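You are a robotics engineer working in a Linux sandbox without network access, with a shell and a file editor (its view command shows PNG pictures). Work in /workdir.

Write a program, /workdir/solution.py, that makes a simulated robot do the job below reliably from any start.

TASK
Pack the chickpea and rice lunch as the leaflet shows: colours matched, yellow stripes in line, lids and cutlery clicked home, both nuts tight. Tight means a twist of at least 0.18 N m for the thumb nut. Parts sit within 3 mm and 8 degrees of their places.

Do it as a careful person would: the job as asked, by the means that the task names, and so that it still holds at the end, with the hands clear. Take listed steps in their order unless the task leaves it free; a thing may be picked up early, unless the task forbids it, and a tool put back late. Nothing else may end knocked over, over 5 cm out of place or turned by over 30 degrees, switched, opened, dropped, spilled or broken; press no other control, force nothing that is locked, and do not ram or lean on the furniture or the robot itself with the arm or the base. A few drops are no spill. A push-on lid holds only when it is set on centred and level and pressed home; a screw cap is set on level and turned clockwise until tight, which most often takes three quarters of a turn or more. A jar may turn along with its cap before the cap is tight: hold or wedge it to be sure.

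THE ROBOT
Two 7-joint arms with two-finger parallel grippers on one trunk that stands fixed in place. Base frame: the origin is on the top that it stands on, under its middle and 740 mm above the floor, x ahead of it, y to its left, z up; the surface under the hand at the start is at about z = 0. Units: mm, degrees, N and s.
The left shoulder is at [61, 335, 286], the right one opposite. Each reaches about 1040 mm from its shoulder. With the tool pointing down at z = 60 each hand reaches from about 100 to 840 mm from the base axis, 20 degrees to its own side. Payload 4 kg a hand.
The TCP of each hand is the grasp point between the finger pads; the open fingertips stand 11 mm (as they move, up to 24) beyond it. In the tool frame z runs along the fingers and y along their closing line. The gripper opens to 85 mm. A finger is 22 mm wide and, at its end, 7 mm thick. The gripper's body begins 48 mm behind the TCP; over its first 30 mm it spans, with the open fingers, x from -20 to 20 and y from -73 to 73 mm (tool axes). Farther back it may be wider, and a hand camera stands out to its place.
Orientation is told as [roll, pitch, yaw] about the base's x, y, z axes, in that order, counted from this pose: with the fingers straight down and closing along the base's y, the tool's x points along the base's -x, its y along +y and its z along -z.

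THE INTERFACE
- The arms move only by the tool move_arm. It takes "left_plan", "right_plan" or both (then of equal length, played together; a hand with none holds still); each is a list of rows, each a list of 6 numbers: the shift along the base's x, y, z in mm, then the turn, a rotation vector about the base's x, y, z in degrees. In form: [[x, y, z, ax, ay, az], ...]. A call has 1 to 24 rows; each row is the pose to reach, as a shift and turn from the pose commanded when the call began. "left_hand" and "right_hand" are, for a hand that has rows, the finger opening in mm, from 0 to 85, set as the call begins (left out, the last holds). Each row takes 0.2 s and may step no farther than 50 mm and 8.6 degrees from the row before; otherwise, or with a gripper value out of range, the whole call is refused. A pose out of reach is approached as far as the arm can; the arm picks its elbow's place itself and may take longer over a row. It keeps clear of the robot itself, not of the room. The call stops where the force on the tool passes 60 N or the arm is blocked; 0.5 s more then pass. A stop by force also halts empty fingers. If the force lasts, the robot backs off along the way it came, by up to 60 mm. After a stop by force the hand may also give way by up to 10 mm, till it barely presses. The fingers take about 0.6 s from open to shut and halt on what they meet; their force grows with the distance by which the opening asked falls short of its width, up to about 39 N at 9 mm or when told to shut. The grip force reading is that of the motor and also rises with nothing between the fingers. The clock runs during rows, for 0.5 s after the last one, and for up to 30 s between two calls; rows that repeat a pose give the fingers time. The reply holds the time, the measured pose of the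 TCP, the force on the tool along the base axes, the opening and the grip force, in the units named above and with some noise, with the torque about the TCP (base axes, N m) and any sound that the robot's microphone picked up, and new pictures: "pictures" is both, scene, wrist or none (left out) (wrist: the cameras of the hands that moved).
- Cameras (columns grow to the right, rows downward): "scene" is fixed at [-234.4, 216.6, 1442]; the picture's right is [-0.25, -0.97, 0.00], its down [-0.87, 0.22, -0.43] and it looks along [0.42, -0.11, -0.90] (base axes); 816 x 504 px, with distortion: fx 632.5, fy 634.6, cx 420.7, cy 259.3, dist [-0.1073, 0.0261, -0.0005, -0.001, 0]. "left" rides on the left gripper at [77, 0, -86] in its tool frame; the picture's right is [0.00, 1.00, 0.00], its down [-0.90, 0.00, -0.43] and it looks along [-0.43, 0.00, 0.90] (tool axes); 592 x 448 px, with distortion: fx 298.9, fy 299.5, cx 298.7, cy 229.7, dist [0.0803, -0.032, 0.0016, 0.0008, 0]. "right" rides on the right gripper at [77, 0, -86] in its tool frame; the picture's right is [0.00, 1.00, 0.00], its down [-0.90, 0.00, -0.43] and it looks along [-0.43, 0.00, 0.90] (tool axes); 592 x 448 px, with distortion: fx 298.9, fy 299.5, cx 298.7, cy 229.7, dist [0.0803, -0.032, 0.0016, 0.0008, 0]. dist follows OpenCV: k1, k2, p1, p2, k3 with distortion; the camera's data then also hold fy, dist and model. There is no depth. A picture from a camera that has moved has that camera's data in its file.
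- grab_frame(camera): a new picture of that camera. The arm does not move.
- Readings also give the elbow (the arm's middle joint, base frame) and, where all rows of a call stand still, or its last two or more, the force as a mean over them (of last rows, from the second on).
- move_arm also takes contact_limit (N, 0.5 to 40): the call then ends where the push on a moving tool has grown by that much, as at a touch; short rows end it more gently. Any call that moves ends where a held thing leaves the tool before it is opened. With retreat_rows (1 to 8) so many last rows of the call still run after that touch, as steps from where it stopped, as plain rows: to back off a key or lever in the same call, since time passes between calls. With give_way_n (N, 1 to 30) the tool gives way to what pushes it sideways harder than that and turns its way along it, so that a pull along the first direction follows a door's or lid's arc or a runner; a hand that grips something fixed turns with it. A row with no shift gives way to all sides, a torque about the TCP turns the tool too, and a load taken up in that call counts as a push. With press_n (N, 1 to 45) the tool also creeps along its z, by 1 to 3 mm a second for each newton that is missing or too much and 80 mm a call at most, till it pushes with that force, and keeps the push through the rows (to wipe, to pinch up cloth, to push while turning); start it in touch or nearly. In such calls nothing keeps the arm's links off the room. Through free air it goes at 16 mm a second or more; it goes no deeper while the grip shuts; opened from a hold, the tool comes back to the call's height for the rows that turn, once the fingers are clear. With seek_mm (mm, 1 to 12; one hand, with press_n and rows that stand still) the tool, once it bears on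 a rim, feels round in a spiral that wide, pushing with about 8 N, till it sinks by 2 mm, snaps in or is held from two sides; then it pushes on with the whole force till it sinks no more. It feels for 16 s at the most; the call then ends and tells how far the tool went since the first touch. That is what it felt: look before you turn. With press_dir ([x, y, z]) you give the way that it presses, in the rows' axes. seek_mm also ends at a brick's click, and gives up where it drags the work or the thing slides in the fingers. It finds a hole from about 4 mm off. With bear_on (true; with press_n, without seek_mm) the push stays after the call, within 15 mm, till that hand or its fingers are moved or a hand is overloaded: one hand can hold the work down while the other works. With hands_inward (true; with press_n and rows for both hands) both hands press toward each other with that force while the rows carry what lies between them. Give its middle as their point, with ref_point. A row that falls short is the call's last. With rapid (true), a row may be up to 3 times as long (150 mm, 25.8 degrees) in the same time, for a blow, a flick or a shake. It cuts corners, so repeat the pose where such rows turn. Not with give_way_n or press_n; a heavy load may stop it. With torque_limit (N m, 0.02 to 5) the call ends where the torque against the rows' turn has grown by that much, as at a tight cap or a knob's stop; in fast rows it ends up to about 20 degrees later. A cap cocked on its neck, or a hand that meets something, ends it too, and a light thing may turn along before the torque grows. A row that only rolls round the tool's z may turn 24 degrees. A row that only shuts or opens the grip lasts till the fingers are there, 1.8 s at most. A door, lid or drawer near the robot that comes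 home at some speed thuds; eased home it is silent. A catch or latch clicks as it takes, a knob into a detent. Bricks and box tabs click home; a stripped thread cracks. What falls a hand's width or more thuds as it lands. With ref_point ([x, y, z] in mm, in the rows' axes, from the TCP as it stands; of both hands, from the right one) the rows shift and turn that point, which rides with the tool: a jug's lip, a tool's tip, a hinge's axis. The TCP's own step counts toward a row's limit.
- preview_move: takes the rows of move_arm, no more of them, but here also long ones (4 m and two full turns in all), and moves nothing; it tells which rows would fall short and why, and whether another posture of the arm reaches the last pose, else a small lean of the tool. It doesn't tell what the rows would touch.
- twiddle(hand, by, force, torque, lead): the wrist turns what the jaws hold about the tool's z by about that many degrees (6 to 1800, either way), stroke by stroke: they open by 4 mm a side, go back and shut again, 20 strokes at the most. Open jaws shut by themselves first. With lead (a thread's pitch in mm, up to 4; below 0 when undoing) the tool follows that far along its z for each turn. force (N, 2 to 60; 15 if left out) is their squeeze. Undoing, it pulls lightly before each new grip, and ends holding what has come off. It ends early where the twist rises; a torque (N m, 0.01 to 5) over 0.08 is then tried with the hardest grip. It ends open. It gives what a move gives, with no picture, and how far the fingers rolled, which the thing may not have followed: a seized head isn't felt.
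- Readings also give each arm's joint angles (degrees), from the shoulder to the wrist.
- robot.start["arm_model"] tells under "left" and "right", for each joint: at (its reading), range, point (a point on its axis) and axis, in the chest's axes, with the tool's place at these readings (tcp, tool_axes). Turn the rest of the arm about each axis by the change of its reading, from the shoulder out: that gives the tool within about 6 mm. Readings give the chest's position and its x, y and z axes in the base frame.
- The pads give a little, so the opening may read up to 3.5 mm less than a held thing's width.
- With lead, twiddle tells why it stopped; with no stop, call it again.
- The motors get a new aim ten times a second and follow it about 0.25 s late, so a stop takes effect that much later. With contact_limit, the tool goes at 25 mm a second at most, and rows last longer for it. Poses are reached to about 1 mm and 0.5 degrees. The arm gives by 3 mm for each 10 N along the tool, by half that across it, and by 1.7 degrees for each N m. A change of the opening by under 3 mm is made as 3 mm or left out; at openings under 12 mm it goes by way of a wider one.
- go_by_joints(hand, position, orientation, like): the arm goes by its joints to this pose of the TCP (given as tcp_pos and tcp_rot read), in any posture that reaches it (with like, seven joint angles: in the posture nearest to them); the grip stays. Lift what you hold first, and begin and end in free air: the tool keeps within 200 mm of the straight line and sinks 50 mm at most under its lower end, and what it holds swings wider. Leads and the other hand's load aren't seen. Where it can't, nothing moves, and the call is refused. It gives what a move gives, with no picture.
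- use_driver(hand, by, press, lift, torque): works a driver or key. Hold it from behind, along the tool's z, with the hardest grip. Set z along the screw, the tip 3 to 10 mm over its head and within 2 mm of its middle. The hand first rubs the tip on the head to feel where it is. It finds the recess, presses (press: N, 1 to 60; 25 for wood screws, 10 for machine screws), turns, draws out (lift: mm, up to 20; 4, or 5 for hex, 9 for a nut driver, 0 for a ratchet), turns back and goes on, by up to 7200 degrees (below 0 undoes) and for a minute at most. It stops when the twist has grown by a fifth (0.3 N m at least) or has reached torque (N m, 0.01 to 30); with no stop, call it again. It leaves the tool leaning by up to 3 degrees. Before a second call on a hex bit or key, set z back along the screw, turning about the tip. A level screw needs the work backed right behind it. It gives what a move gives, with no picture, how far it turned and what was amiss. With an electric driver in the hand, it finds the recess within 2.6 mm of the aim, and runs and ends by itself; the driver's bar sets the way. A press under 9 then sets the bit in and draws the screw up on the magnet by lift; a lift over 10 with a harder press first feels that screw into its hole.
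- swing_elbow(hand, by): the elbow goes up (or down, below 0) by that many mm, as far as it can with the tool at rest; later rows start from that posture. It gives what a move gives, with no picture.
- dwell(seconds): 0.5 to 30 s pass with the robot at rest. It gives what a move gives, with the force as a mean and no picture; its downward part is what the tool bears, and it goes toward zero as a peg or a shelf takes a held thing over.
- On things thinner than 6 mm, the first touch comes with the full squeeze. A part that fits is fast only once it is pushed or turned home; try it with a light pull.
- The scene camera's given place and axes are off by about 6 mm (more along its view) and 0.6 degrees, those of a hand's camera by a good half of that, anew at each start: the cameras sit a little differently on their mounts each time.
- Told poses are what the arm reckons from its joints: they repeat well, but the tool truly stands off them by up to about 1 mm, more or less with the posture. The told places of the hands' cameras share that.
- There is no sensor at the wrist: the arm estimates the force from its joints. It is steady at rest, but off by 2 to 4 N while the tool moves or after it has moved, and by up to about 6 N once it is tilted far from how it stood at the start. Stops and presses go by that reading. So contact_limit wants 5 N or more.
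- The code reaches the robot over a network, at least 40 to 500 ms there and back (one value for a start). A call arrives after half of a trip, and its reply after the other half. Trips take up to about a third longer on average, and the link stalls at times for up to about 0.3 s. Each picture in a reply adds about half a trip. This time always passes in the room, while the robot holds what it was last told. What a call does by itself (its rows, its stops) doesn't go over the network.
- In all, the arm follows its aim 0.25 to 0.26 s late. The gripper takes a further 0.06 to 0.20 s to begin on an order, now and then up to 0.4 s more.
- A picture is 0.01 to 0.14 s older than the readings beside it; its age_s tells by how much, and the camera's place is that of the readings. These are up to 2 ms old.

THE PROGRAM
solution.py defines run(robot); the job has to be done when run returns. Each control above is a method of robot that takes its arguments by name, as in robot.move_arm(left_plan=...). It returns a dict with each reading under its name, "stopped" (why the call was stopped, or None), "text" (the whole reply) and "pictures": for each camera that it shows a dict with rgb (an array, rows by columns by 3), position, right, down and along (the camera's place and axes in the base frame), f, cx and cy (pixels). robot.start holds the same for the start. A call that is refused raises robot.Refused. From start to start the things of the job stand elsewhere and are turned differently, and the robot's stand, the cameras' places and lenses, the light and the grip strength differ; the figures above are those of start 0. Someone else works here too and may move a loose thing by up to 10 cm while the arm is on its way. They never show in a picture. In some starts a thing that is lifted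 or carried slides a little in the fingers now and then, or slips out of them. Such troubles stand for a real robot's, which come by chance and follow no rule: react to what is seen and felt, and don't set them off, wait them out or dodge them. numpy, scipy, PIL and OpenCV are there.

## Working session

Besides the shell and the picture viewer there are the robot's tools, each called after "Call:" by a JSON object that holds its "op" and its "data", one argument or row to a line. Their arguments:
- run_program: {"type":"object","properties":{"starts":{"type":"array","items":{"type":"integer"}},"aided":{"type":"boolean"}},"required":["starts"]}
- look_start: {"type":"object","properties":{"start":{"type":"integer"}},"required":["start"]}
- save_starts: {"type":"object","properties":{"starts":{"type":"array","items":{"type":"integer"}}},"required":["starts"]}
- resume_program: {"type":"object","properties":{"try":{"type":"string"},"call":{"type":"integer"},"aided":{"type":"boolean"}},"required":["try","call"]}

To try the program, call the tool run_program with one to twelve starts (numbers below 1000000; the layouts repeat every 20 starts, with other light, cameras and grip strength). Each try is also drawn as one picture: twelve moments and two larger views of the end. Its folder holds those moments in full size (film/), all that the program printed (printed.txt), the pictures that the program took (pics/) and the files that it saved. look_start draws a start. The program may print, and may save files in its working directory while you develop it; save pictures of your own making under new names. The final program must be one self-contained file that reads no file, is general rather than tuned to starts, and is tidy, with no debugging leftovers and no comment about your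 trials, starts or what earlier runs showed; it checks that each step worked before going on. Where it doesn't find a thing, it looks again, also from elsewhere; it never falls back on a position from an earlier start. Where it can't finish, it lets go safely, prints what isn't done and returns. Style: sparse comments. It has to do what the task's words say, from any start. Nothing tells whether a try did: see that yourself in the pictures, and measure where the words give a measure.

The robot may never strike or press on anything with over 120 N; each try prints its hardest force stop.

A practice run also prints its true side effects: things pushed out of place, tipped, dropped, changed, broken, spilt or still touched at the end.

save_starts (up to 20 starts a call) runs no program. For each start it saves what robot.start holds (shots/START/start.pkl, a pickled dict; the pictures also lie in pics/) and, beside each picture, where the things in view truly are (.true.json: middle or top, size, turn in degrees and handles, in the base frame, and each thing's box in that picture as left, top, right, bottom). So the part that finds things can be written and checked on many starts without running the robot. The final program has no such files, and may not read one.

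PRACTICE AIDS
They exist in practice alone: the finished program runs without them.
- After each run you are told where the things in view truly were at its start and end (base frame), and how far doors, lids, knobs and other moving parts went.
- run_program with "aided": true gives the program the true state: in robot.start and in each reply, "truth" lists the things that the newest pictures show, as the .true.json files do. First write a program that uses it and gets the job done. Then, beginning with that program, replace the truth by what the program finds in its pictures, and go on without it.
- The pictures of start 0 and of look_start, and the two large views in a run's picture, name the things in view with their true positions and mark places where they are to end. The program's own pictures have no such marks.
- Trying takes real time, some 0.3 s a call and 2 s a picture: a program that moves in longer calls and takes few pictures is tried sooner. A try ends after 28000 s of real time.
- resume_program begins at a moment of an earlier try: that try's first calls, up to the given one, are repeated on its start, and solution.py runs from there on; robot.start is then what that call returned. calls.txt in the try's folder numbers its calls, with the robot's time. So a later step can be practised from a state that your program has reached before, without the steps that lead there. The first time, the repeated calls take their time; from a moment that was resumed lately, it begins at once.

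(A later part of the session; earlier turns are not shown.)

```bash
cd /workdir; cat src/find.py src/arm.py
```

```text
# ---------------------------------------------------------------- finding things

CELL = 2.0
TABLE = (20.0, 720.0, -560.0, 820.0)
FLAT = (8, 8, 0.05, 0.03, 0.03, 8)
FREE = (8, 8, 4, 8, 8, 8)


class Chart:
    """A top-down map, drawn from several views."""

    def __init__(self, views, bounds=TABLE):
        self.views, self.corner = views, np.array(bounds[::2])
        self.x, self.y = np.meshgrid(np.arange(*bounds[:2], CELL), np.arange(*bounds[2:], CELL), indexing='ij')
        self.layers = {}

    def layer(self, z):
        """For each view, the cells' pixels at this height and how much they count."""
        if z not in self.layers:
            self.layers = dict(list(self.layers.items())[-1:])
            points = np.stack([self.x, self.y, np.full_like(self.x, z)], -1)
            self.layers[z] = []
            for view in self.views:
                uv = view.project(points).astype(np.float32)
                sight = view.pose[:3, 3] - points
                steep = sight[..., 2] / np.linalg.norm(sight, axis=-1)
                self.layers[z].append((uv, (view.clear(uv) * steep ** 4).astype(np.float16)))
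        return self.layers[z]

    def map(self, colours, levels):
        """Where the views show one of the colours at all these heights."""
        total, weights = np.zeros(self.x.shape, np.float32), np.full(self.x.shape, 1e-3, np.float32)
        for view, *layers in zip(self.views, *(self.layer(z) for z in levels)):
            image = np.minimum(sum(view.mask(c) for c in colours), 1)
            weight = np.min([np.float32(weight) for _, weight in layers], 0)
            total += weight * np.min([view.sample(uv, image) for uv, _ in layers], 0)
            weights += weight
        return total / weights

    def cells(self, points):
        index = np.round((np.asarray(points)[..., :2] - self.corner) / CELL).astype(int)
        return tuple(np.moveaxis(np.clip(index, 0, np.array(self.x.shape) - 1), -1, 0))

    def footprint(self, part, pose, grow=0.0):
        image = np.zeros(self.x.shape, np.uint8)
        hull = cv2.convexHull(np.stack(self.cells(apply(pose, part.skin))[::-1], 1).astype(np.int32))
        cv2.fillConvexPoly(image, hull, 1)
        if grow:
            cv2.polylines(image, [hull], True, 1, int(2 * grow / CELL))
        return image > 0

    def candidates(self, part, taken, level=MAT, count=4):
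        """Poses on this level where the map looks most like the part."""
        levels = [level + part.height - 4] + [level + 3] * (part.height > 20 and part.looks != ('grain',))
        image = self.map(part.looks, levels) * ~taken
        half = int(part.radius / CELL) + 7
        yaws = np.arange(0, 180 if part.colour == 'teal' else max(part.period, 1), 600 / max(part.radius, 60))
        scores = []
        for yaw in yaws:
            shape = np.zeros((2 * half + 1, 2 * half + 1), np.uint8)
            for solid in part.solids:
                corners = apply(turn(z=yaw) @ solid.at, np.c_[solid.outline, np.zeros(len(solid.outline))])
                cv2.fillConvexPoly(shape, np.round(16 * (corners[:, 1::-1] / CELL + half)).astype(np.int32), 1, shift=4)
            band = cv2.dilate(shape, cv2.getStructuringElement(cv2.MORPH_ELLIPSE, (9, 9))) - shape
            scores.append(cv2.filter2D(image, -1, shape / shape.sum() - band / band.sum(), borderType=cv2.BORDER_CONSTANT))
        scores = np.array(scores)
        best, found = scores.max(0), []
        while len(found) < count and best.max() > 0.15:
            cell = np.unravel_index(best.argmax(), best.shape)
            pose = shift(self.x[cell], self.y[cell], level) @ turn(z=yaws[scores[:, cell[0], cell[1]].argmax()])
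            found.append((best[cell], pose))
            best[np.hypot(self.x - pose[0, 3], self.y - pose[1, 3]) < max(0.8 * part.radius, 25)] = 0
        return found


def fit(part, views, guess, spread, stages, obstacles=()):
    """The part's pose that suits the views best, and how well the pictures bear it out."""
    middle = shift(z=part.height / 2)
    cameras = [inv(v.pose) for v in views]

    def pose(x):
        return guess @ middle @ twist(x[:3], x[3:]) @ inv(middle)

    x, support, count = align(lambda x: [Sighting(v, part, pose(x), obstacles) for v in views],
                              lambda x: [c @ pose(x) for c in cameras], spread, stages)
    return pose(x), support * ramp(count, 0, 15)


def shown(view, part, pose, obstacles):
    """The share of the part that the view can show."""
    points = apply(pose, part.skin[::max(1, len(part.skin) // 24)])
    return np.mean(view.within(view.project(points)) & ~view.hidden(points, obstacles, 3))


def best_views(views, part, pose, obstacles, count=3):
    """The views of one hand that show most of the part."""
    merits = [shown(view, part, pose, obstacles) ** 2 / distance(view.pose, pose) for view in views]
    order = np.argsort(merits)[::-1]
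    first = views[order[0]]
    return [views[k] for k in order if views[k].mount is first.mount and merits[k] >= 0.5 * merits[order[0]]][:count]


def marks(part, views, pose):
    """How well the coloured marks on a tier or the cover agree with the pose."""
    total = 0.0
    for solid in part.solids:
        if solid.colour not in (None, 'teal'):
            points = apply(pose @ solid.at, np.c_[solid.points - 1.3 * solid.normals, np.full(len(solid.points), solid.high)])
            total += sum(v.sample(v.project(points)[None], v.mask(solid.colour)).mean() for v in views)
    return total


def search(chart, wanted, known, taken, levels=(MAT,)):
    """Gives poses to those wanted parts that the chart's views show on these levels; the surest go first."""
    obstacles = [(s, p.pose) for p in known for s in p.solids[:1]]
    taken = taken.copy()
    for part in known:
        taken |= chart.footprint(part, part.pose) & (MAT in levels)
    offers = []
    for part in wanted:
        for score, guess in (offer for level in levels for offer in chart.candidates(part, taken, level)):
            views = best_views(chart.views, part, guess, obstacles)
            if part.colour == 'teal':
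                pose = fit(part, views, guess, FLAT, (6, 3), obstacles)[0]
                pose = max((pose, pose @ turn(z=180)), key=lambda p: marks(part, views, p))
                pose, support = fit(part, views, pose, FLAT, (3, 1.5), obstacles)
                support += 0.2
            else:
                pose, support = fit(part, views, guess, FREE, (4, 2, 1), obstacles)
            if support > 0.45 and support + score > 0.85:
                offers.append((support + 0.3 * score, part, pose))
    for _, part, pose in sorted(offers, key=lambda offer: -offer[0]):
        shape = chart.footprint(part, pose)
        if part.pose is None and taken[shape].mean() < 0.3:
            part.pose = pose
            taken |= shape


class Ground:
    """The mat, the bare table and the leaflet, as the first survey shows them."""

    def __init__(self, chart):
        self.chart = Chart([])
        self.bare = cv2.medianBlur(chart.map(('wood',), (MAT,)), 5) > 0.6
        self.leaflet, self.behind = [], np.zeros(chart.x.shape, bool)
        paper = cv2.morphologyEx(np.uint8(chart.map(('paper',), (MAT,)) > 0.4), cv2.MORPH_CLOSE, np.ones((5, 5)))
        count, labels, stats, _ = cv2.connectedComponentsWithStats(paper)
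        widest = 1 + stats[1:, cv2.CC_STAT_WIDTH].argmax() if count > 1 else 0
        if widest and stats[widest, cv2.CC_STAT_WIDTH] * CELL > 250:
            sheet = labels == widest
            foot = np.percentile(np.where(sheet, chart.x, np.inf).min(0)[sheet.any(0)], 30)
            edge = chart.y[sheet & (np.abs(chart.x - foot - 6) < 7)]
            left, right = edge.max(), min(edge.min(), edge.max() - 420)
            profile = [(foot, 0), (foot + 200, 0), (foot + 200, 290), (foot + 90, 290)]
            self.leaflet = [(Solid(profile, -left, -right, at=turn(x=90)), np.eye(4))]
            self.behind = (chart.x > foot) & (chart.y < left + 0.5 * (chart.x - foot))
        patches = cv2.morphologyEx(np.uint8(chart.map(('mat',), (MAT,)) > 0.4), cv2.MORPH_OPEN, np.ones((9, 9)))
        self.mat = (cv2.morphologyEx(patches, cv2.MORPH_CLOSE, np.ones((75, 75))) > 0) & ~self.bare & ~self.behind

    def level(self, points):
        return np.where(self.bare[self.chart.cells(points)], 0, MAT)
# ---------------------------------------------------------------- the arms

DOWN = np.diag([-1.0, 1, -1, 1])
WRIST, NEAR, FAR, APART, TRUNK = 310.0, 260.0, 712.0, 178.0, 75.0


class Trouble(Exception):
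    """A step did not go as planned."""


class Blocked(Trouble):
    """An arm met something on its way."""


def tool(x, y, z, yaw, pitch=0.0):
    return shift(x, y, z) @ turn(z=yaw) @ turn(y=pitch) @ DOWN


def raised(pose, by):
    return shift(z=by) @ pose


def between(A, B, share):
    step = twist(degrees=share * rotvec(B @ inv(A))) @ A
    step[:3, 3] = A[:3, 3] + share * (B[:3, 3] - A[:3, 3])
    return step


def paced(poses, step=42.0, swing=7.5):
    """Rows along a path that start and end softly."""
    cost = np.cumsum([0] + [max(distance(A, B) / step, angle(A, B) / swing, 1e-6) for A, B in zip(poses, poses[1:])])
    count = int(np.ceil(1.4 * cost[-1]))
    time = np.arange(1, count + 1) / count
    places = np.interp(cost[-1] * (time - 0.4 * np.sin(2 * np.pi * time) / (2 * np.pi)), cost, np.arange(len(poses)))
    starts = np.minimum(places.astype(int), len(poses) - 2)
    return [between(poses[k], poses[k + 1], p - k) for k, p in zip(starts, places)]


class Hand:
    """One arm: the pose last commanded, its camera's mount and what it holds."""

    def __init__(self, robot, side):
        self.robot, self.side = robot, side
        self.sign = 1 if side == 'left' else -1
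        self.shoulder = np.array([61, 335 * self.sign, 286.0])
        parks = [tool(x, y * self.sign, 380, 180 + 60 * self.sign) for x, y in ((90, 790), (420, 640))]
        eye = robot.start['pictures']['scene']['position']
        self.park = parks[int(np.linalg.norm(raised(parks[0], 150)[:3, 3] - eye) < 330)]
        self.mount = np.zeros(6)
        self.mat = np.array([0.18, 0.32, 4.8])
        self.load = self.hold = self.seen = None
        self.heard = False
        self.take(robot.start, moved=True)

    def take(self, reply, moved=False):
        self.reply = reply
        self.pose = shift(*self.read('tcp_pos'))
        self.pose[:3, :3] = Rotation.from_euler('xyz', self.read('tcp_rot'), degrees=True).as_matrix() @ DOWN[:3, :3]
        if moved:
            self.aim = self.pose

    def read(self, name):
        return self.reply[f'{self.side}_{name}']

    def polar(self, pose):
        """The wrist's distance and bearing from the shoulder, the TCP's height, the hand's roll and its lean."""
        out = apply(pose, (0, 0, -WRIST)) - self.shoulder
        bearing, yaw = np.degrees(np.arctan2(out[1], out[0])), yaw_of(pose)
        return np.r_[np.hypot(*out[:2]), bearing, pose[2, 3], (yaw - bearing) % 360, rotvec(turn(z=-yaw) @ pose @ DOWN)]

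    def from_polar(self, polar):
        """The pose with these figures, drawn into reach."""
        radius, bearing, z, roll = polar[:4]
        pose = turn(z=bearing + roll) @ twist(degrees=polar[4:]) @ DOWN
        back = -WRIST * pose[:3, 2]
        rise = z + back[2] - self.shoulder[2]
        radius = np.clip(radius, np.sqrt(max(NEAR ** 2 - rise ** 2, 170 ** 2)), np.sqrt(FAR ** 2 - rise ** 2))
        out = np.array([np.cos(np.radians(bearing)), np.sin(np.radians(bearing))])
        pose[:3, 3] = *(self.shoulder[:2] + radius * out - back[:2]), z
        while radius > 400 and self.berth(pose) < APART:
            radius, pose[:2, 3] = radius - 4, pose[:2, 3] - 4 * out
        return pose

    def berth(self, pose):
        """The wrist's distance from the other upper arm when that is parked."""
        upper = np.array([0.16, -0.34 * self.sign, 0.93])
        out = apply(pose, (0, 0, -WRIST)) - self.shoulder * (1, -1, 1)
        return np.linalg.norm(out - max(out @ upper, 0) * upper)

    def wound(self):
        """The hand's roll, counted on past a full turn."""
        rough = 180 - self.sign * self.read('joint angles')[6]
        return rough + wrap(self.polar(self.aim)[3] - rough)

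    def strain(self, pose):
        """How awkward a pose is for the arm; infinite out of its reach."""
        wrist = apply(pose, (0, 0, -WRIST))
        span, berth = np.linalg.norm(wrist - self.shoulder), self.berth(pose)
        roll = abs(self.polar(pose)[3] - 180)
        if not NEAR <= span <= FAR or roll > 160 or berth < APART or wrist[0] < TRUNK:
            return np.inf
        return (2 * ramp(span, 370, NEAR) ** 2 + ramp(span, 660, FAR) + 2 * ramp(roll, 120, 160) ** 2
                + 2 * ramp(berth, APART + 40, APART) + 2 * ramp(wrist[0], TRUNK + 50, TRUNK))

    def ease(self, pose):
        """The strain of reaching straight down to the place of this pose."""
        x, y, z = pose[:3, 3]
        return self.strain(tool(x, y, z + 20, self.polar(tool(x, y, z, 0))[1] + 180))

    def route(self, goal, clear, front=180.0):
        """Round the shoulder to the goal, no higher than it takes for each pose to be clear.

        The hand changes its reach, roll and lean at bearings within front of straight ahead."""
        a, b = self.polar(self.aim), self.polar(goal)
        stops = [a, *(np.r_[p[0], np.clip(p[1], -front, front), p[2:]] for p in (a, b)), b]
        counts = np.ceil(np.max(np.abs(np.diff(stops, axis=0)) / (20, 2.5, np.inf, 8, 4, 4, 4), 1) + (0, 1e-6, 0))
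        line = np.vstack([a] + [np.linspace(p, q, int(n) + 1)[1:] for p, q, n in zip(stops, stops[1:], counts)])
        count = len(line) - 1
        for polar in line:
            polar[2] = min(a[2], b[2])
            while polar[2] < 370 and not clear(self.from_polar(polar)):
                polar[2] += 12
        z = np.maximum(line[:, 2], np.r_[a[2], np.zeros(count - 1), b[2]])
        steps = np.abs(np.arange(count + 1)[:, None] - np.arange(count + 1))
        z = (z - 25 * np.maximum(steps - 1, 0)).max(1)
        line[:, 2] = np.minimum(np.maximum.accumulate(z), np.maximum.accumulate(z[::-1])[::-1])
        if count == 1 and all(clear(pose) for pose in (self.aim, goal)):
            return [self.aim, goal]
        return [self.aim, *(self.from_polar(polar) for polar in line), goal]

    def reaches(self, path):
        picks = np.unique(np.linspace(1, len(path) - 1, 24).round().astype(int))
        return 'short' not in self.robot.preview_move(**{f'{self.side}_plan': self.rows([path[k] for k in picks])})['text']

    def way(self, goal, clear):
        """A route that the arm can follow."""
        for front in (180, 55):
            path = self.route(goal, clear, front)
            if self.reaches(path):
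                return path
        raise Trouble(f'the {self.side} arm cannot get there')

    def raise_elbow(self):
        """Swings the elbow back up if it has strayed to a side."""
        line = apply(self.pose, (0, 0, -WRIST)) - self.shoulder
        line /= np.linalg.norm(line)
        out = self.read('elbow') - self.shoulder
        out -= (out @ line) * line
        sag = np.linalg.norm(out) * np.hypot(*line[:2]) - out[2]
        if sag > 0.12 * np.linalg.norm(out):
            self.take(self.robot.swing_elbow(hand=self.side, by=float(max(sag, 10))))

    def rows(self, poses):
        rows, last = [], np.zeros(3)
        for pose in poses:
            spin = rotvec(pose @ inv(self.aim))
            last = min((spin, spin * (1 - 360 / (np.linalg.norm(spin) + 1e-9)) if spin.any() else spin),
                       key=lambda s: np.linalg.norm(s - last))
            rows.append([float(v) for v in np.r_[pose[:3, 3] - self.aim[:3, 3], last]])
        return rows

    def play(self, poses, opening=None, look=False, **options):
        """Runs through the poses; tells why the arm stopped early, if it did."""
        if opening is not None:
            options[f'{self.side}_hand'] = float(np.clip(opening, 0, 85))
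        self.heard = False
        for k in range(0, len(poses), 24):
            if look and k + 24 >= len(poses):
                options['pictures'] = 'wrist'
            line = [self.aim] + poses[k:k + 24]
            self.take(self.robot.move_arm(**{f'{self.side}_plan': self.rows(line[1:])}, **options))
            self.aim = line[-1]
            self.heard |= 'snap' in self.reply['text'] or 'click' in self.reply['text']
            if self.load and self.read('finger_gap') < GRIPS[self.load.kind][0] / 2:
                part, self.load, self.aim = self.load, None, self.pose
                part.lose(self.pose @ self.hold)
                raise Trouble(f'the {part.name} slipped out of the fingers')
            if self.reply['stopped']:
                line = [between(A, B, share) for A, B in zip(line, line[1:]) for share in np.linspace(0, 1, 21)]
                self.aim = min(line, key=lambda p: distance(p, self.pose))
                return self.reply['stopped']
        return None

    def follow(self, path, opening=None, look=False, step=42.0):
        """Moves through free air."""
        poses = paced(path, step)
        stopped = self.play(poses + poses[-1:] * (2 * look), opening, look)
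        if stopped or distance(self.pose, self.aim) > 7 or angle(self.pose, self.aim) > 3:
            self.aim = self.pose
            raise Blocked(f'the {self.side} arm did not get through')
        if look:
            self.aim = between(self.aim, self.pose, 0.5 if distance(self.aim, self.pose) < 1.5 else 0.9)
            return self.view()

    def go(self, goal, opening=None, look=False, step=42.0):
        return self.follow([self.aim, goal], opening, look, step)

    def feel(self, goal, limit, step=2.0):
        """Goes straight towards the goal until the push grows by the limit; tells whether it did."""
        count = int(np.ceil(distance(self.aim, goal) / step + 0.01))
        return bool(self.play([between(self.aim, goal, (k + 1) / count) for k in range(count)], contact_limit=limit))

    def roll(self, degrees, step=22.0, **options):
        """Rolls the hand about its own axis, clockwise as seen from above."""
        count = int(abs(degrees) / step) + 1
        stopped = self.play([self.aim @ turn(z=degrees * (k + 1) / count) for k in range(count)], **options)
        if stopped:
            self.aim = self.pose
        return stopped

    def slid(self, change, sunk):
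        """The hold after the load has shifted and turned between the pads."""
        pads = shift(z=fingertip(GRIPS[self.load.kind][0]) - 8)
        return shift(z=sunk) @ pads @ twist(change[:3], change[3:]) @ inv(pads) @ self.hold

    def fit_load(self, view, spread, stages, sunk=0):
        """The hold that suits the view best, and its support."""
        camera = inv(view.pose) @ view.tool
        change, support, _ = align(lambda x: [Sighting(view, self.load, view.tool @ self.slid(x, sunk))],
                                   lambda x: [camera @ self.slid(x, sunk)], spread, stages)
        return self.slid(change, sunk), support

    def view(self):
        self.seen = View(self.reply['pictures'][self.side], self.pose[:3, 3], self.read('finger_gap'), self.mount, self.mat)
        self.mat = self.seen.mat
        return self.seen

    def unwind(self):
        """Takes up the posture with the elbow high and every joint far from its limits."""
        if self.aim[2, 3] < 360:
            polar = self.polar(self.aim)
            polar[2] = 370
            self.play(paced([self.aim, self.from_polar(polar)]))
        pose = tool(330, 335 * self.sign + 70, 350, 90 * self.sign)
        self.take(self.robot.go_by_joints(hand=self.side, position=[float(v) for v in pose[:3, 3]],
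                                          orientation=[0, 0, 90 * self.sign],
                                          like=[-14, 0, 0, 100, 0, 80, 90 + 14 * self.sign]))
        self.aim = pose
```

```bash
cd /workdir; cat src/plan.py src/look.py
```

```text
# ---------------------------------------------------------------- grips and free room

# kind: width between the pads, height of the fingertips, spots (x, y), headings of the hand
GRIPS = {'tub': (52.0, 27.0, [(0, y) for y in (0, 10, -10, 21, -21)], (90, -90)),
         'lid': (57.3, 2.0, [(0, y) for y in (0, 10, -10, 21, -21)], (90, -90)),
         'shallow': (2.8, 20.0, [(x, y) for x in (0, 20, -20) for y in (56.8, -56.8)], (0, 180)),
         'cover': (12.2, 20.0, [(0, 0)], (0, 180)),
         'pot': (38.0, 12.0, [(0, 0)], range(0, 360, 15)),
         'cap': (43.6, 2.0, [(0, 0)], range(0, 360, 15)),
         'nut': (26.9, 3.0, [(0, 0)], range(0, 360, 15)),
         'fork': (14.2, 1.8, [(-23, 0)], (0, 180)),
         'spoon': (14.2, 1.8, [(-23, 0)], (0, 180))}


def grips(part):
    """Poses of the tool in the part's frame, each with its cost. A leaning hand takes low parts with its lower corner."""
    width, height, spots, headings = GRIPS[part.kind]
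    for pitch in (0, 10, -10, 20, -20, 30, -30, 40, -40):
        lean = pitch * (height < 10)
        lift, back = 5 * np.sin(np.radians(abs(lean))), shift(6 * np.sign(lean), 0, -fingertip(width))
        for x, y in spots:
            off = np.hypot(x - spots[0][0], abs(y) - abs(spots[0][1]))
            for yaw in headings:
                yield abs(pitch) / 10 + off / 20, tool(x, y, height + lift, yaw, pitch) @ back


def skews(part):
    """Turns, in a leaning part's frame, that bring the hand nearer to upright than the part is."""
    _, height, spots, _ = GRIPS[part.kind]
    pivot, axis = shift(*spots[0], height + 4), np.cross((0, 0, 1), part.pose[2, :3])
    turns = {min(tilt_of(part.pose), most) for most in (12, 25)}
    return [pivot @ twist(degrees=by * axis / np.linalg.norm(axis)) @ inv(pivot) for by in turns if by > 5]


@lru_cache(None)
def hand_skin(gap):
    return np.vstack([solid.skin(12) for solid in gripper(gap)])


class Seat:
    """A place on a packed part. The entry is the height over it at which a load first meets the guide."""

    def __init__(self, host, at, entry, guide=None):
        self.host, self.at, self.entry, self.guide = host, at, entry, guide or host

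    @property
    def pose(self):
        return self.host.pose @ self.at


class Scene:
    """Where everything is thought to be."""

    def __init__(self):
        self.parts = kit()
        self.deep, self.shallow, self.cover = self.parts[:3]
        self.rods = Part('rods', 'steel')
        self.ground = None
        self.fixtures = [(Solid(oval(104), 0, 345), shift(60, y)) for y in (-332, 332)]
        self.packed = [self.deep]

    def seats(self, part):
        """The places that the leaflet allows for the part."""
        kind, colour = part.kind, part.colour
        if kind == 'tub':
            bases = [(self.deep, shift(FRAMES[colour], 0, FLOOR), 6)]
        elif kind == 'pot':
            bases = [(self.shallow, shift(*RINGS[colour], FLOOR), 6)]
        elif kind in ('lid', 'cap'):
            bases = [(p, shift(z=p.height - 8), 8) for p in self.parts if p.colour == colour and p.kind in ('tub', 'pot')]
        elif kind in CUTLERY:
            bases = [(self.cover, shift(0, CLIPS[colour], PLATE), 8.5)]
        else:
            z = {'shallow': DEEP, 'cover': DEEP + SHALLOW, 'nut': DEEP + SHALLOW + EAR}[kind]
            spots = [shift(x, 0, z) for x in ((-ROD, ROD) if kind == 'nut' else (0,))]
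            bases = [(self.deep, at, ROD_TOP - z, self.rods) for at in spots
                     if not any(p.kind == kind and distance(p.pose, self.deep.pose @ at) < 50 for p in self.packed)]
        turns = {0: range(0, 360, 15), 180: (0, 180), 360: (0,)}[part.period]
        return [Seat(host, at @ turn(z=yaw), *rest) for host, at, *rest in bases if host in self.packed for yaw in turns]

    def loose(self):
        return [p for p in self.parts if p not in self.packed]

    def standing(self, but=None):
        return [p for p in self.parts if p.pose is not None and p is not but]

    def obstacles(self, but=None, near=None, reach=200.0):
        return [(s, p.pose) for p in self.standing(but) if near is None or distance(p.pose, near) < reach + p.radius
                for s in p.solids if s.radius > 12]

    def room(self, pose, gap, but=None):
        """The hand's least distance from the things and the leaflet, and its body's from the mat."""
        skin = hand_skin(round(gap))
        least = min(50.0, apply(pose, skin[skin[:, 2] < -10])[:, 2].min() - MAT)
        points = [apply(p.pose, p.skin) for p in self.standing(but) if distance(p.pose, pose) < 260 + p.radius]
        if points:
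            points = apply(inv(pose), np.vstack(points))
            for solid in gripper(round(gap)):
                near = points[np.linalg.norm(points - solid.middle, axis=1) < solid.radius + least]
                least = min(least, solid.clearance(np.eye(4), near).min(initial=least))
        for solid, at in self.fixtures:
            least = min(least, solid.clearance(at, apply(pose, skin)).min())
        return least

    def headroom(self, pose, gap):
        """The hand's height over the mat or the table."""
        points = apply(pose, hand_skin(round(gap)))
        return (points[:, 2] - self.ground.level(points)).min()

    def passes(self, hand, pose, margin=18.0):
        """Whether the hand and its load keep this far above the things and off the leaflet."""
        if self.ground is None:
            return pose[2, 3] > 320
        points = apply(pose, hand_skin(round(GRIPS[hand.load.kind][0] if hand.load else 85))[::3])
        if hand.load:
            points = np.vstack([points, apply(pose @ hand.hold, hand.load.skin[::3])])
        if points[:, 2].min() < 62:
            return False
        for part in self.standing(hand.load):
            low = points[points[:, 2] < part.pose[2, 3] + part.skin[:, 2].max() + margin]
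            local = apply(inv(part.pose), low)[:, :2]
            if (np.abs(local) < np.abs(part.skin[:, :2]).max(0) + margin).all(1).any():
                return False
        return all(s.clearance(at, points).min() > 10 for s, at in self.fixtures)
# ---------------------------------------------------------------- getting about and looking

SURVEY = {'left': [(330, 580), (540, 450), (300, 350), (300, 120), (540, 200)],
          'right': [(300, -260), (540, -180), (520, 50), (300, -40)]}
SEATED = (0.8, 0.8, 0.01, 0.01, 0.01, 0.7)


class Looker(Scene):
    """Keeps the scene true to the pictures. One hand works at a time; the other is parked."""

    def __init__(self, robot):
        super().__init__()
        self.robot = robot
        self.hands = [Hand(robot, 'left'), Hand(robot, 'right')]
        self.busy = None
        self.surveys = 0
        self.box_moved = False

    def travel(self, hand, goal, opening=None, look=False):
        """Goes to the goal over everything that stands in the way."""
        if self.busy not in (None, hand):
            self.travel(self.busy, self.busy.park)
        self.busy = hand
        if abs(hand.read('joint angles')[4]) > 120 and not hand.load:
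            hand.unwind()
        if abs(hand.wound() - 180) > 172:
            hand.roll(hand.wound() - np.clip(hand.wound(), 40, 320))
        hand.raise_elbow()
        return hand.follow(hand.way(goal, lambda pose: self.passes(hand, pose)), opening, look)

    def viewpoint(self, hand, pose, up, back=0.0):
        """The nearest pose above the given one that is within reach and clear of things."""
        polar = hand.polar(raised(pose, up) @ shift(x=-back))
        polar[3] = np.clip(polar[3], 20, 340)
        changes = sorted(((out, rise) for out in (0, -30, 30, -60, 60, -90) for rise in range(0, 200, 12)),
                         key=lambda c: 2 * abs(c[0]) + c[1])
        for out, rise in changes:
            pose = hand.from_polar(polar + (out, 0, rise, 0, 0, 0, 0))
            if hand.berth(pose) > APART + 16 and self.passes(hand, pose):
                return pose
        raise Trouble('there is no room to look from')

    def look_round(self, hand, pose, stations):
        """Views of a spot from several rolls of the hand and heights."""
        bearing = hand.polar(levelled(pose) @ DOWN)[1]
        return [self.travel(hand, self.viewpoint(hand, tool(*pose[:2, 3], 0, bearing + roll), height), 85, look=True)
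                for roll, height in stations]

    def nearest(self, pose):
        """The hand that looks at the spot most easily."""
        return min(self.hands, key=lambda h: abs(np.hypot(*(pose[:2, 3] - h.shoulder[:2])) - 440) + 120 * (h is not self.busy))

    def survey(self):
        """Views of the whole table, each time from other places."""
        dx, dy, swing = ((0, 0, 0), (-45, 60, 30), (30, -60, -30))[self.surveys % 3]
        self.surveys += 1
        return [self.travel(hand, hand.from_polar(hand.polar(tool(x + dx, y + dy, 330, (90 + swing) * hand.sign))), 85, look=True)
                for hand in self.hands for x, y in SURVEY[hand.side]]

    def take_stock(self):
        for hand in self.hands[::-1]:
            hand.unwind()
            hand.follow(hand.route(hand.park, lambda pose: self.passes(hand, pose)), 85)
        views = self.survey()
        self.ground = Ground(Chart(views))
        self.fixtures += self.ground.leaflet
        while any(p.pose is None for p in self.parts) and self.surveys < 3:
            views += self.survey()
            self.gather(Chart(views))
        for hand, part in ((self.hands[1], self.cover), (self.hands[0], self.deep)):
            if not any(self.calibrate(hand, part) for _ in range(3)):
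                raise Trouble(f'the {hand.side} camera gave no clear views of the {part.name}')
        self.review(views, [p for p in self.standing() if p not in (self.deep, self.cover)])

    def gather(self, chart):
        """Searches for the missing parts on the table, the big ones first."""
        for group in (self.parts[:3], self.parts[3:], self.parts):
            search(chart, [p for p in group if p.pose is None], self.standing(), self.ground.behind)

    def review(self, views, parts):
        """Measures those of the parts that the views show, and forgets those that are gone."""
        for part in parts:
            obstacles = self.obstacles(part, part.pose)
            best = best_views(views, part, part.pose, obstacles)
            if shown(best[0], part, part.pose, obstacles) > 0.7:
                pose, support = fit(part, best, part.pose, FLAT if part.colour == 'teal' else FREE, (3, 1.5), obstacles)
                part.pose = pose
                if support < 0.3:
                    note('gone', part.name, pose, support)
                    part.lose(pose)

    def calibrate(self, hand, part):
        """Finds how the camera truly sits on the hand, from views of a part all round."""
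        if part.pose is None:
            self.locate(part)
        views = self.look_round(hand, part.pose, ((320, 196), (230, 136), (140, 196), (50, 136)))
        guess, obstacles = levelled(part.pose, MAT), self.obstacles(part, part.pose)

        def pose(x):
            hand.mount[:] = x[6:]
            return guess @ twist(x[:3], x[3:6])

        x, support, _ = align(lambda x: [Sighting(v, part, pose(x), obstacles) for v in views],
                              lambda x: [inv(inv(pose(x)) @ v.pose) for v in views],
                              (8, 8, 0.01, 0.02, 0.02, 3, 4, 4, 4, 0.5, 0.5, 0.5), (8, 5, 3, 1.5, 1, 1))
        part.pose = pose(x)
        note('mount', hand.side, x, support, part.pose)
        if support < 0.5:
            hand.mount[:] = 0
            part.lose(guess)
        return support >= 0.5

    def locate(self, part):
        """Looks for a part round the place where it was last, then in and on the box, then all over the table."""
        views = []
        if part.last is not None:
            views = self.look_round(self.nearest(part.last), part.last, ((110, 270), (250, 270)))
            self.pick_out(part, views)
        if part.pose is None:
            self.pick_out(part, views + self.survey())
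        note('located', part.name, part.pose)
        if part.pose is None:
            raise Trouble(f'the {part.name} is nowhere to be seen')

    def pick_out(self, part, views):
        chart = Chart(views)
        self.review(views, [p for p in self.loose() if p.pose is not None])
        self.gather(chart)
        if part.pose is None and self.deep.pose is not None:
            tier = max((p for p in self.packed if p.colour == 'teal'), key=lambda p: p.pose[2, 3])
            levels = {round(p.pose[2, 3] + (FLOOR if p.kind in ('deep', 'shallow') else p.height))
                      for p in self.packed if p.pose[2, 3] >= tier.pose[2, 3]}
            levels |= {round(self.seats(part)[0].pose[2, 3])}
            search(chart, [part], self.packed, ~chart.footprint(self.deep, self.deep.pose, 25), levels)

    def measure(self, part, views, obstacles):
        """The pose of a loose part. Away from the mat's edge it takes good evidence to think it leaning."""
        def best(guesses, spread):
            return max((fit(part, views, guess, spread, (6, 3, 1.5, 1), obstacles) for guess in guesses), key=lambda f: f[1])

        on_mat = self.ground.mat[self.ground.chart.footprint(part, part.pose, 8)].all()
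        flat = best([levelled(part.pose, z) @ turn(z=yaw) for z in ((MAT,) if on_mat else (MAT, 0))
                     for yaw in ((0, 180) if part.kind in CUTLERY else (0,))], FLAT)
        free = best([part.pose, flat[0]], FREE)
        note('measure', part.name, *free, *flat, on_mat)
        return flat if flat[1] > free[1] - (0.15 if on_mat else 0.02) else free

    def move_box(self, pose):
        change = pose @ inv(self.deep.pose)
        for part in self.packed:
            part.pose = change @ part.pose

    def measure_box(self, views):
        """Fits everything that is packed so far as one body; tells whether it is still there."""
        near = [(p.solids[0], p.pose) for p in self.loose() if p.pose is not None and distance(p.pose, self.deep.pose) < 250]
        pose, support = fit(Assembly(self.packed), views, levelled(self.deep.pose, MAT), (3, 3, 0.01, 0.01, 0.01, 2),
                            (4, 2, 1), near)
        note('box', pose, inv(self.deep.pose) @ pose, support)
        if support > 0.3:
            self.move_box(pose)
        return support > 0.3

    def measure_seat(self, views, seat):
        """Fits just the shape that guides the load into its seat."""
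        others = [(s, p.pose) for p in self.packed if p is not seat.guide for s in p.solids if s.colour != 'steel']
        pose, support = fit(seat.guide, views, seat.host.pose, SEATED, (2, 1, 1), others)
        note('guide', seat.guide.name, inv(seat.host.pose) @ pose, support)
        if support > 0.4:
            seat.host.pose = pose

    def find_box(self):
        """Looks for the box after it has been moved."""
        hand = self.nearest(self.deep.pose)
        views = self.look_round(hand, self.deep.pose, ((110, 330), (250, 330)))
        chart, box = Chart(views), Assembly(self.packed)
        guesses = [guess @ turn(z=180 * (guess[:3, 0] @ self.deep.pose[:3, 0] < 0))
                   for _, guess in chart.candidates(self.deep, self.ground.behind)]
        pose, support = max((fit(box, views, guess, FLAT, (10, 6, 3, 1.5)) for guess in [self.deep.pose] + guesses),
                            key=lambda result: result[1])
        note('find box', pose, support)
        if support < 0.3:
            raise Trouble('the box is nowhere to be seen')
        self.move_box(levelled(pose, MAT))
        self.box_moved = False
```

```bash
cd /workdir; cat src/job.py
```

```text
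# ---------------------------------------------------------------- the job

STEPS = (('tub',), ('lid',), ('shallow',), ('pot',), ('cap',), ('cover',), ('nut',), CUTLERY)
SNAPS = ('lid', 'cap', *CUTLERY)
FIXED, FIRM, SLIDING = [0.01] * 6, (2, 0.5, 0.05, 0.05, 0.05, 1), (3, 0.5, 3, 0.05, 4, 1)
TIGHT = 0.35
REGRIP = 8.0
HOPS = [(0, 0)] + [(r * np.cos(a), r * np.sin(a)) for r, count in ((1.2, 6), (2.4, 10))
                   for a in np.arange(count) * 2 * np.pi / count]
Choice = namedtuple('Choice', 'cost part hand grip skew seat', defaults=[None] * 4)


class Packer(Looker):
    def __init__(self, robot):
        super().__init__(robot)
        self.failures, self.knocks = [], 0
        self.unheard, self.doubts = [], []
        self.rod_views = []
        self.set_aside = False

    # ---- choosing grips and places

    def cost(self, hand, part, pose, opening):
        """How bad it is to have the hand there; infinite where it would touch or has failed twice."""
        failed = sum(ramp(max(distance(pose, at), angle(pose, at)), 30, 10) for h, p, at in self.failures if h is hand and p is part)
        least = min(self.room(raised(pose, up), opening, part) for up in (0, 25, 50))
        return np.inf if least < 1.5 or failed > 1.9 else 2 * ramp(least, 6, 1.5) + 0.3 * ramp(least, 20, 6) + 1.5 * failed

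    def setting(self, hand, part, hold, known=None):
        """The cheapest seat for a part that is held like this."""
        known = {} if known is None else known
        best = (np.inf, None)
        for seat in self.seats(part):
            pose = seat.pose @ inv(hold)
            key = (hand.side, *np.round(pose[:3, :3].ravel(), 2), *np.round(pose[:2, 3]))
            if key not in known:
                known[key] = hand.strain(pose) + 0.5 * hand.strain(raised(pose, 90))
                if part.kind == 'nut' and tilt_of(pose @ DOWN) > 3:
                    known[key] = np.inf
                if known[key] < np.inf:
                    known[key] += self.cost(hand, part, pose, GRIPS[part.kind][0] + 6)
            best = min(best, (known[key] + angle(pose, hand.aim) / 1500 * (hand.load is part), seat), key=lambda b: b[0])
        return best

    def choose(self, part, hands):
        """The cheapest hand and grip, with the seat that they reach, if any. A skew grip reaches none."""
        width, offers = GRIPS[part.kind][0], []
        for skew, hand, (cost, grip) in product([np.eye(4), *skews(part)], hands, grips(part)):
            pose = part.pose @ skew @ grip
            cost += hand.strain(pose) + 0.5 * (hand.strain(raised(pose, 60)) == np.inf) + 0.2 * (hand is not self.busy)
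            offers.append((cost + (REGRIP + tilt_of(skew) / 8) * (tilt_of(skew) > 1), hand, grip, skew))
        best, known = Choice(np.inf, part), {}
        for cost, hand, grip, skew in sorted(offers, key=lambda offer: offer[0]):
            if cost >= best.cost:
                break
            lift = max(0, 1.5 - self.headroom(part.pose @ skew @ grip, width))
            grip, seat = raised(grip, min(lift, 2)), None
            cost += lift / 3 + self.cost(hand, part, part.pose @ skew @ grip, width + 12)
            if cost < best.cost and tilt_of(skew) < 1:
                extra, seat = self.setting(hand, part, inv(grip), known)
                cost += min(extra, REGRIP)
            if cost < best.cost:
                best = Choice(cost, part, hand, grip, skew, seat)
        return best

    def clearing(self, hand):
        """A free spot on the mat where the load can be put down and taken anew."""
        part, chart = hand.load, self.ground.chart
        free = self.ground.mat.copy()
        for other in self.standing():
            free &= ~chart.footprint(other, other.pose)
        space = CELL * cv2.distanceTransform(np.uint8(free), cv2.DIST_L2, 5)
        points = np.vstack([part.skin[::4] * share for share in (1, 0.6, 0.2)])
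        onward = [min((h.ease(seat.pose) for seat in self.seats(part)), default=0) for h in self.hands]
        offers = []
        for x, y, yaw in product(range(230, 560, 25), range(-300, 600, 25), range(0, 360, 30)):
            place = shift(x, y, MAT) @ turn(z=yaw)
            room, pose = space[chart.cells(apply(place, points))].min(), place @ inv(hand.hold)
            if room > 10:
                again = min(h.ease(pose) + cost for h, cost in zip(self.hands, onward))
                offers.append((hand.strain(pose) + min(again, REGRIP) + 2 * ramp(room, 70, 10)
                               + distance(place, self.deep.pose) / 500 + distance(pose, hand.aim) / 1000, place))
        for cost, place in sorted(offers, key=lambda offer: offer[0]):
            if cost + self.cost(hand, part, place @ inv(hand.hold), GRIPS[part.kind][0] + 12) < np.inf:
                return place
        raise Trouble(f'there is no room to put the {part.name} down')

    @contextmanager
    def attempt(self, hand, part, pose):
        """Counts any trouble against this pose of the hand."""
        try:
            yield
        except Trouble:
            self.failures.append((hand, part, pose))
            raise

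    # ---- taking

    def fetch(self, parts):
        """Goes for the easiest of the parts; tells whether a hand can get at any."""
        cost, part, hand, grip, skew, seat = min((self.choose(p, self.hands) for p in parts), key=lambda c: c.cost)
        if cost == np.inf:
            return False
        note('=====', part.name, cost, hand.side, grip, tilt_of(skew), seat is not None)
        with self.attempt(hand, part, part.pose @ skew @ grip):
            self.rod_views = []
            if seat and part.colour == 'teal':
                over = tool(*self.deep.pose[:2, 3], ROD_TOP, yaw_of(seat.pose @ grip))
                self.rod_views = [self.travel(hand, self.viewpoint(hand, over, 110, -15), 85, look=True)]
            self.inspect(hand, part, skew @ grip)
        choice = self.choose(part, [hand])
        if choice.hand:
            with self.attempt(hand, part, part.pose @ choice.skew @ choice.grip):
                self.grasp(hand, part, choice.grip, choice.skew)
        return True

    def make_room(self, part):
        """Takes a neighbour away from a part that no hand can get at, or else has the part looked at anew."""
        self.failures = []
        near = [p for p in self.standing(part) if p not in self.packed
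                and distance(p.pose, part.pose) < p.radius + part.radius + 30]
        note('make room', part.name, [p.name for p in near])
        if near and self.fetch(near):
            self.set_aside = True
        else:
            part.lose(part.pose)

    def inspect(self, hand, part, grip):
        """Measures the part from two near views on the way down to it."""
        views = [self.travel(hand, self.viewpoint(hand, part.pose @ grip, 110, 45), 85, look=True)]
        obstacles = self.obstacles(part, part.pose)
        part.pose, support = fit(part, views, part.pose, (8, 8, 1, 1, 1, 8), (8, 4, 2), obstacles)
        if support > 0.3:
            views.append(self.travel(hand, self.viewpoint(hand, part.pose @ grip, 60, -10), look=True))
            part.pose, support = self.measure(part, views, obstacles)
        if support < 0.45:
            part.lose(part.pose)
            raise Trouble(f'the {part.name} is not where it was')

    def grasp(self, hand, part, grip, skew):
        width, pose = GRIPS[part.kind][0], part.pose @ skew @ grip
        self.travel(hand, raised(pose, 60), width + 14)
        hand.way(hand.from_polar(np.r_[450, -25 * hand.sign, 200, hand.polar(pose)[3], 0, 0, 0]), lambda at: at[2, 3] > 150)
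        if not hand.reaches([hand.aim, pose]):
            raise Trouble(f'the {hand.side} arm cannot get down to the {part.name}')
        hand.go(raised(pose, 25))
        stopped = hand.play(paced([hand.aim, pose], 6) + [pose], look=True, contact_limit=8)
        if stopped and distance(hand.pose, pose) > 5.5:
            part.lose(part.pose)
            raise Trouble(f'the fingers met something at the {part.name}')
        seen, support = fit(part, [hand.view()], part.pose, (2, 2, 0.05, 0.05, 0.05, 2), (5, 3, 1.5), self.obstacles(part, pose))
        note('before', inv(part.pose) @ seen, support, bool(stopped), distance(hand.pose, pose))
        if support < 0.3 and tilt_of(skew) < 1 or distance(seen, part.pose) > 4:
            part.lose(part.pose)
            raise Trouble(f'the {part.name} is not between the fingers')
        hand.play([raised(hand.aim, 1.5 if stopped else 0)] * 3, 0, look=True)
        note('grip', part.name, hand.read('finger_gap'), hand.read('grip_force'), hand.read('force'))
        if not max(width / 2, width - 4) < hand.read('finger_gap') < width + 4:
            hand.play([hand.aim] * 2, min(width + 14, 85))
            part.lose(part.pose)
            raise Trouble(f'the grip missed the {part.name}')
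        off = inv(hand.pose) @ part.pose @ skew @ grip
        hand.load, hand.hold = part, twist(off[:3, 3] * (1, 0, 1), rotvec(off) * (0, 1, 0)) @ inv(grip)
        part.lose(part.pose)
        hand.hold = hand.fit_load(hand.view(), FIRM, (3, 1.5, 1))[0]
        note('held', (hand.hold @ grip)[:3, 3])
        self.set_aside = hand.read('finger_gap') > width + 1.2 or tilt_of(part.last if part.kind == 'nut' else skew) > 1
        if hand.feel(raised(hand.aim, 25), 18, 4):
            self.release(hand)
            raise Trouble(f'the {part.name} is caught')

    def check_hold(self, hand, view):
        """Follows a load that has slid in the fingers; tells whether it is still held well enough."""
        _, still = hand.fit_load(view, FIXED, (1,))
        firm, support = hand.fit_load(view, FIRM, (2, 1, 1))
        free, best = max((hand.fit_load(view, SLIDING, (4, 2, 1, 1), sunk) for sunk in (0, -3, 3, 7)), key=lambda f: f[1])
        note('hold', still, firm[:3, 3] - hand.hold[:3, 3], support, free[:3, 3] - hand.hold[:3, 3], angle(free, hand.hold), best)
        slid = still < 0.5 * best or still < 0.15
        if slid or hand.load.period and best > support + 0.12:
            hand.hold = free
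        elif support > still + 0.08:
            hand.hold = firm
        view.load = [(solid, view.tool @ hand.hold) for solid in hand.load.solids]
        self.set_aside |= slid
        return not self.set_aside

    # ---- setting

    def release(self, hand):
        part, hand.load = hand.load, None
        part.pose = hand.pose @ hand.hold
        hand.play([hand.aim] * 2, GRIPS[part.kind][0] + 7)
        hand.go(raised(hand.aim, 30), step=15)

    def put_down(self, hand):
        part = hand.load
        pose = self.clearing(hand) @ inv(hand.hold)
        note('put down', part.name, pose)
        with self.attempt(hand, part, pose):
            self.travel(hand, raised(pose, 60))
            hand.go(raised(pose, 15), step=20)
            hand.feel(raised(pose, -12), 6)
        self.release(hand)
        part.pose = levelled(part.pose, MAT)

    def set_back(self, hand):
        hand.feel(raised(hand.aim, -5 - (hand.pose @ hand.hold)[2, 3]), 6, 4)
        self.release(hand)

    def outlook(self, hand, seat):
        """A pose over the seat from which the camera sees it past the load."""
        view, offers = copy.copy(hand.seen), []
        for x, y in ((0, 0), (-35, 0), (-60, 0), (15, 30), (15, -30), (15, 70), (15, -70)):
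            with suppress(Trouble):
                view.tool = self.viewpoint(hand, seat.pose @ inv(hand.hold) @ shift(x, y), seat.entry + 20)
                view.load = [(solid, view.tool @ hand.hold) for solid in hand.load.solids]
                near = apply(seat.host.pose, seat.guide.skin)
                near = near[np.linalg.norm(near - seat.pose[:3, 3], axis=1) < hand.load.radius + 30]
                merit = np.sqrt(np.mean(view.within(view.project(near)) & ~view.hidden(near, ())))
                merit += np.sqrt(shown(view, self.deep, self.deep.pose, ())) - np.hypot(x, y) / 400
                offers.append((merit, view.tool))
        if not offers:
            raise Trouble('there is no room over the box')
        return max(offers, key=lambda offer: offer[0])[1]

    def deliver(self, hand):
        part = hand.load
        seat = self.setting(hand, part, hand.hold)[1]
        if seat is None or self.box_moved or self.set_aside:
            return self.put_down(hand)
        with self.attempt(hand, part, seat.pose @ inv(hand.hold)):
            views = [self.travel(hand, self.outlook(hand, seat), look=True)]
            if not self.check_hold(hand, views[0]) or self.setting(hand, part, hand.hold)[1] is None:
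                return self.put_down(hand)
            self.box_moved = not self.measure_box(views)
            if self.box_moved:
                raise Trouble('the box is not where it was')
            views.append(self.travel(hand, raised(seat.pose, seat.entry + 8) @ inv(hand.hold), look=True))
            if not self.check_hold(hand, views[1]):
                return self.put_down(hand)
            self.measure_box(views)
            self.measure_seat(self.rod_views + views, seat)
            self.lower(hand, seat)
        if part.kind == 'nut':
            return self.run_down(hand, seat)
        home = part.kind not in SNAPS or self.press(hand)
        self.release(hand)
        self.check_seat(hand, part, seat)
        if not home:
            self.unheard.append(part)
            if self.unheard.count(part) < 3:
                self.packed.remove(part)
                raise Trouble(f'the {part.name} did not click home')
            self.doubts.append(f'the {part.name} was not heard to click home')

    def lower(self, hand, seat):
        """Lets the load down into its seat, and feels round for the way in where it stands on an edge."""
        kind = hand.load.kind
        rest = {'lid': 4.5, 'cap': 4.5, 'fork': 6, 'spoon': 6, 'nut': 8}.get(kind, 3)

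        def height():
            return (inv(seat.pose) @ hand.pose @ hand.hold)[2, 3]

        for x, y in HOPS:
            goal = shift(x, y) @ seat.pose @ inv(hand.hold)
            above = raised(goal, seat.entry + 2.5)
            hand.follow([hand.aim, raised(hand.aim, max(0, above[2, 3] - hand.aim[2, 3])), above], step=8)
            if not hand.feel(raised(goal, max(seat.entry - 5, 0)), 6, 1) and seat.entry > 20:
                hand.feel(raised(goal, 5), 8, 4)
            note('  hop', x, y, inv(seat.pose) @ hand.pose @ hand.hold, hand.read('force'))
            if height() < seat.entry - 2.5 and not hand.heard:
                hand.feel(raised(goal, -8), 7, 1.5)
                note('  down', inv(seat.pose) @ hand.pose @ hand.hold, hand.read('force'))
            if height() < rest or hand.heard:
                return
        self.set_aside = True
        hand.go(raised(hand.aim, seat.entry + 10 - height()), step=8)
        raise Trouble(f'the {hand.load.name} does not go into its place')

    def press(self, hand):
        """Presses the load home, harder each time; tells whether it was heard to snap."""
        for force in (14, 24, 34):
            if hand.heard:
                break
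            hand.feel(raised(hand.aim, -force - 6), force)
            note('  press', force, hand.pose @ hand.hold, hand.heard)
        return hand.heard

    def check_seat(self, hand, part, seat):
        """Counts the part as packed once a picture shows it in its place."""
        part.pose = seat.pose
        over = tool(*seat.pose[:3, 3], yaw_of(hand.aim))
        for up, back in ((100, 0), (140, 40)):
            view = self.travel(hand, self.viewpoint(hand, over, up, back), 85, look=True)
            self.packed.append(part)
            self.measure_box([view])
            self.packed.pop()
            pose, support = fit(part, [view], seat.pose, SEATED, (3, 1.5, 1), self.obstacles(part, seat.pose))
            note('RESULT', part.name, inv(seat.pose) @ pose, support)
            if support > 0.4 and distance(pose, seat.pose) < 3:
                part.pose = pose
                self.packed.append(part)
                return
        part.lose(seat.pose)
        raise Trouble(f'the {part.name} is not seen in its place')

    # ---- the nuts

    def upright(self, hand, nut, roll):
        """The hand over a rod, with its fingertips just above the cover's ear."""
        x, y = nut.pose[:2, 3]
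        z = MAT + DEEP + SHALLOW + EAR + 5 + fingertip(GRIPS['nut'][0])
        return tool(x, y, z, hand.polar(tool(x, y, z, 0))[1] + roll)

    def roll_to(self, hand, nut, roll):
        hand.roll(hand.wound() - roll)
        hand.go(self.upright(hand, nut, roll), step=5)

    def run_down(self, hand, seat):
        """Spins a nut most of the way down. Tightened alone, it would lever the cover off the other rod."""
        nut, width = hand.load, GRIPS['nut'][0]
        hand.load, nut.pose = None, shift(*(hand.pose @ hand.hold)[:2, 3], seat.pose[2, 3] + 2)
        left = 4.5 * 360
        for _ in range(12):
            start = hand.wound()
            hand.roll(np.clip(start - 75, 5, left), torque_limit=0.5)
            left -= start - hand.wound()
            note('    turned', left, hand.read('force'), hand.read('moment'), hand.pose, hand.read('joint angles'))
            hand.play([hand.aim], width + 9)
            if left < 20:
                break
            self.roll_to(hand, nut, 285)
            hand.play([hand.aim], 0)
            if abs(hand.read('finger_gap') - width) > 3.5:
                hand.play([hand.aim], width + 14)
                hand.go(raised(hand.aim, 40), step=15)
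                nut.lose(nut.pose)
                raise Trouble('the nut has come off its rod')
        self.packed.append(nut)
        hand.go(raised(hand.aim, 40), width + 12, step=15)

    def tighten(self, nut):
        """Twists a nut tight; tells how far the fingers rolled until then."""
        width = GRIPS['nut'][0]
        if self.box_moved:
            self.find_box()
        hand = min(self.hands, key=lambda h: h.ease(nut.pose) + 0.3 * (h is not self.busy))
        view = self.travel(hand, self.viewpoint(hand, self.upright(hand, nut, 240), 55, 10), 85, look=True)
        self.box_moved = not self.measure_box([view])
        ear = self.deep.pose @ shift(np.sign(apply(inv(self.deep.pose), nut.pose[:3, 3])[0]) * ROD)
        guess = shift(*ear[:2, 3], nut.pose[2, 3])
        nut.pose, support = fit(nut, [view], guess, (0.7, 0.7, 3, 0.01, 0.01, 0.01), (4, 2, 1))
        note('nut', guess, nut.pose, support)
        if self.box_moved or support < 0.35:
            nut.pose = guess
            raise Trouble('the nut is not seen on its rod')
        pose = self.upright(hand, nut, 240)
        hand.go(raised(pose, 25), width + 14)
        stopped, turned = hand.play(paced([hand.aim, pose], 6), contact_limit=8), 0.0
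        while not stopped and turned < 8 * 360:
            self.roll_to(hand, nut, 240)
            hand.take(self.robot.twiddle(hand=hand.side, by=180, torque=TIGHT, lead=1.0), moved=True)
            stopped, turned = hand.reply['stopped'], turned + max(hand.reply['fingers rolled'], 1)
            note('  twiddle', hand.reply['fingers rolled'], hand.reply['strokes'], stopped, hand.pose, hand.wound(), hand.read('joint angles'), hand.read('moment'))
        hand.play([hand.aim], width + 14)
        hand.go(raised(hand.aim, 40), step=15)
        if 'torque asked' not in (stopped or ''):
            raise Trouble('the nut did not get tight')
        return turned

    def tighten_both(self):
        """Tightens the nuts in turn until one is found still tight after the other."""
        nuts, tight = self.packed[:-3:-1], 0
        for k in range(8):
            try:
                turned = self.tighten(nuts[k % 2])
                note('===== tighten', turned)
                tight += 1
                if tight > 2 and turned < 60:
                    return
            except (Trouble, self.robot.Refused) as trouble:
                self.report(trouble)
                tight = 0
        if tight < 2:
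            self.doubts.append('the nuts are not both tight')

    # ---- the steps

    def report(self, trouble):
        note('TROUBLE', trouble)
        self.knocks += isinstance(trouble, Blocked)
        if self.knocks > 3:
            raise trouble
        print(f'{trouble}; trying again')

    def install(self, parts):
        """Packs one of these parts."""
        for _ in range(32):
            try:
                if self.busy.load:
                    self.deliver(self.busy)
                elif self.box_moved:
                    self.find_box()
                elif lost := [p for p in parts if p.pose is None]:
                    self.locate(lost[0])
                elif not self.fetch(parts):
                    self.make_room(parts[0])
            except (Trouble, self.robot.Refused) as trouble:
                self.report(trouble)
            if self.packed[-1] in parts:
                return
        raise Trouble(f'the {parts[0].name} could not be packed')

    def pack(self):
        self.take_stock()
        for kinds in STEPS:
            while parts := [p for p in self.loose() if p.kind in kinds]:
                self.install(parts)
            if kinds == ('nut',):
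                self.tighten_both()

    def finish(self):
        """Puts down what is still held and takes the hand away."""
        hand = self.busy
        for way in (self.put_down, self.set_back, self.release):
            if hand and hand.load:
                with suppress(Trouble, self.robot.Refused):
                    way(hand)
        if hand:
            with suppress(Trouble, self.robot.Refused):
                self.travel(hand, hand.park)


def run(robot):
    packer = Packer(robot)
    try:
        packer.pack()
    except (Trouble, robot.Refused) as trouble:
        print(f'Giving up: {trouble}.')
    packer.finish()
    undone = [f'the {part.name} is not packed' for part in packer.loose()] + packer.doubts
    print('Not done: ' + '; '.join(undone) + '.' if undone else 'The lunch is packed.')
```

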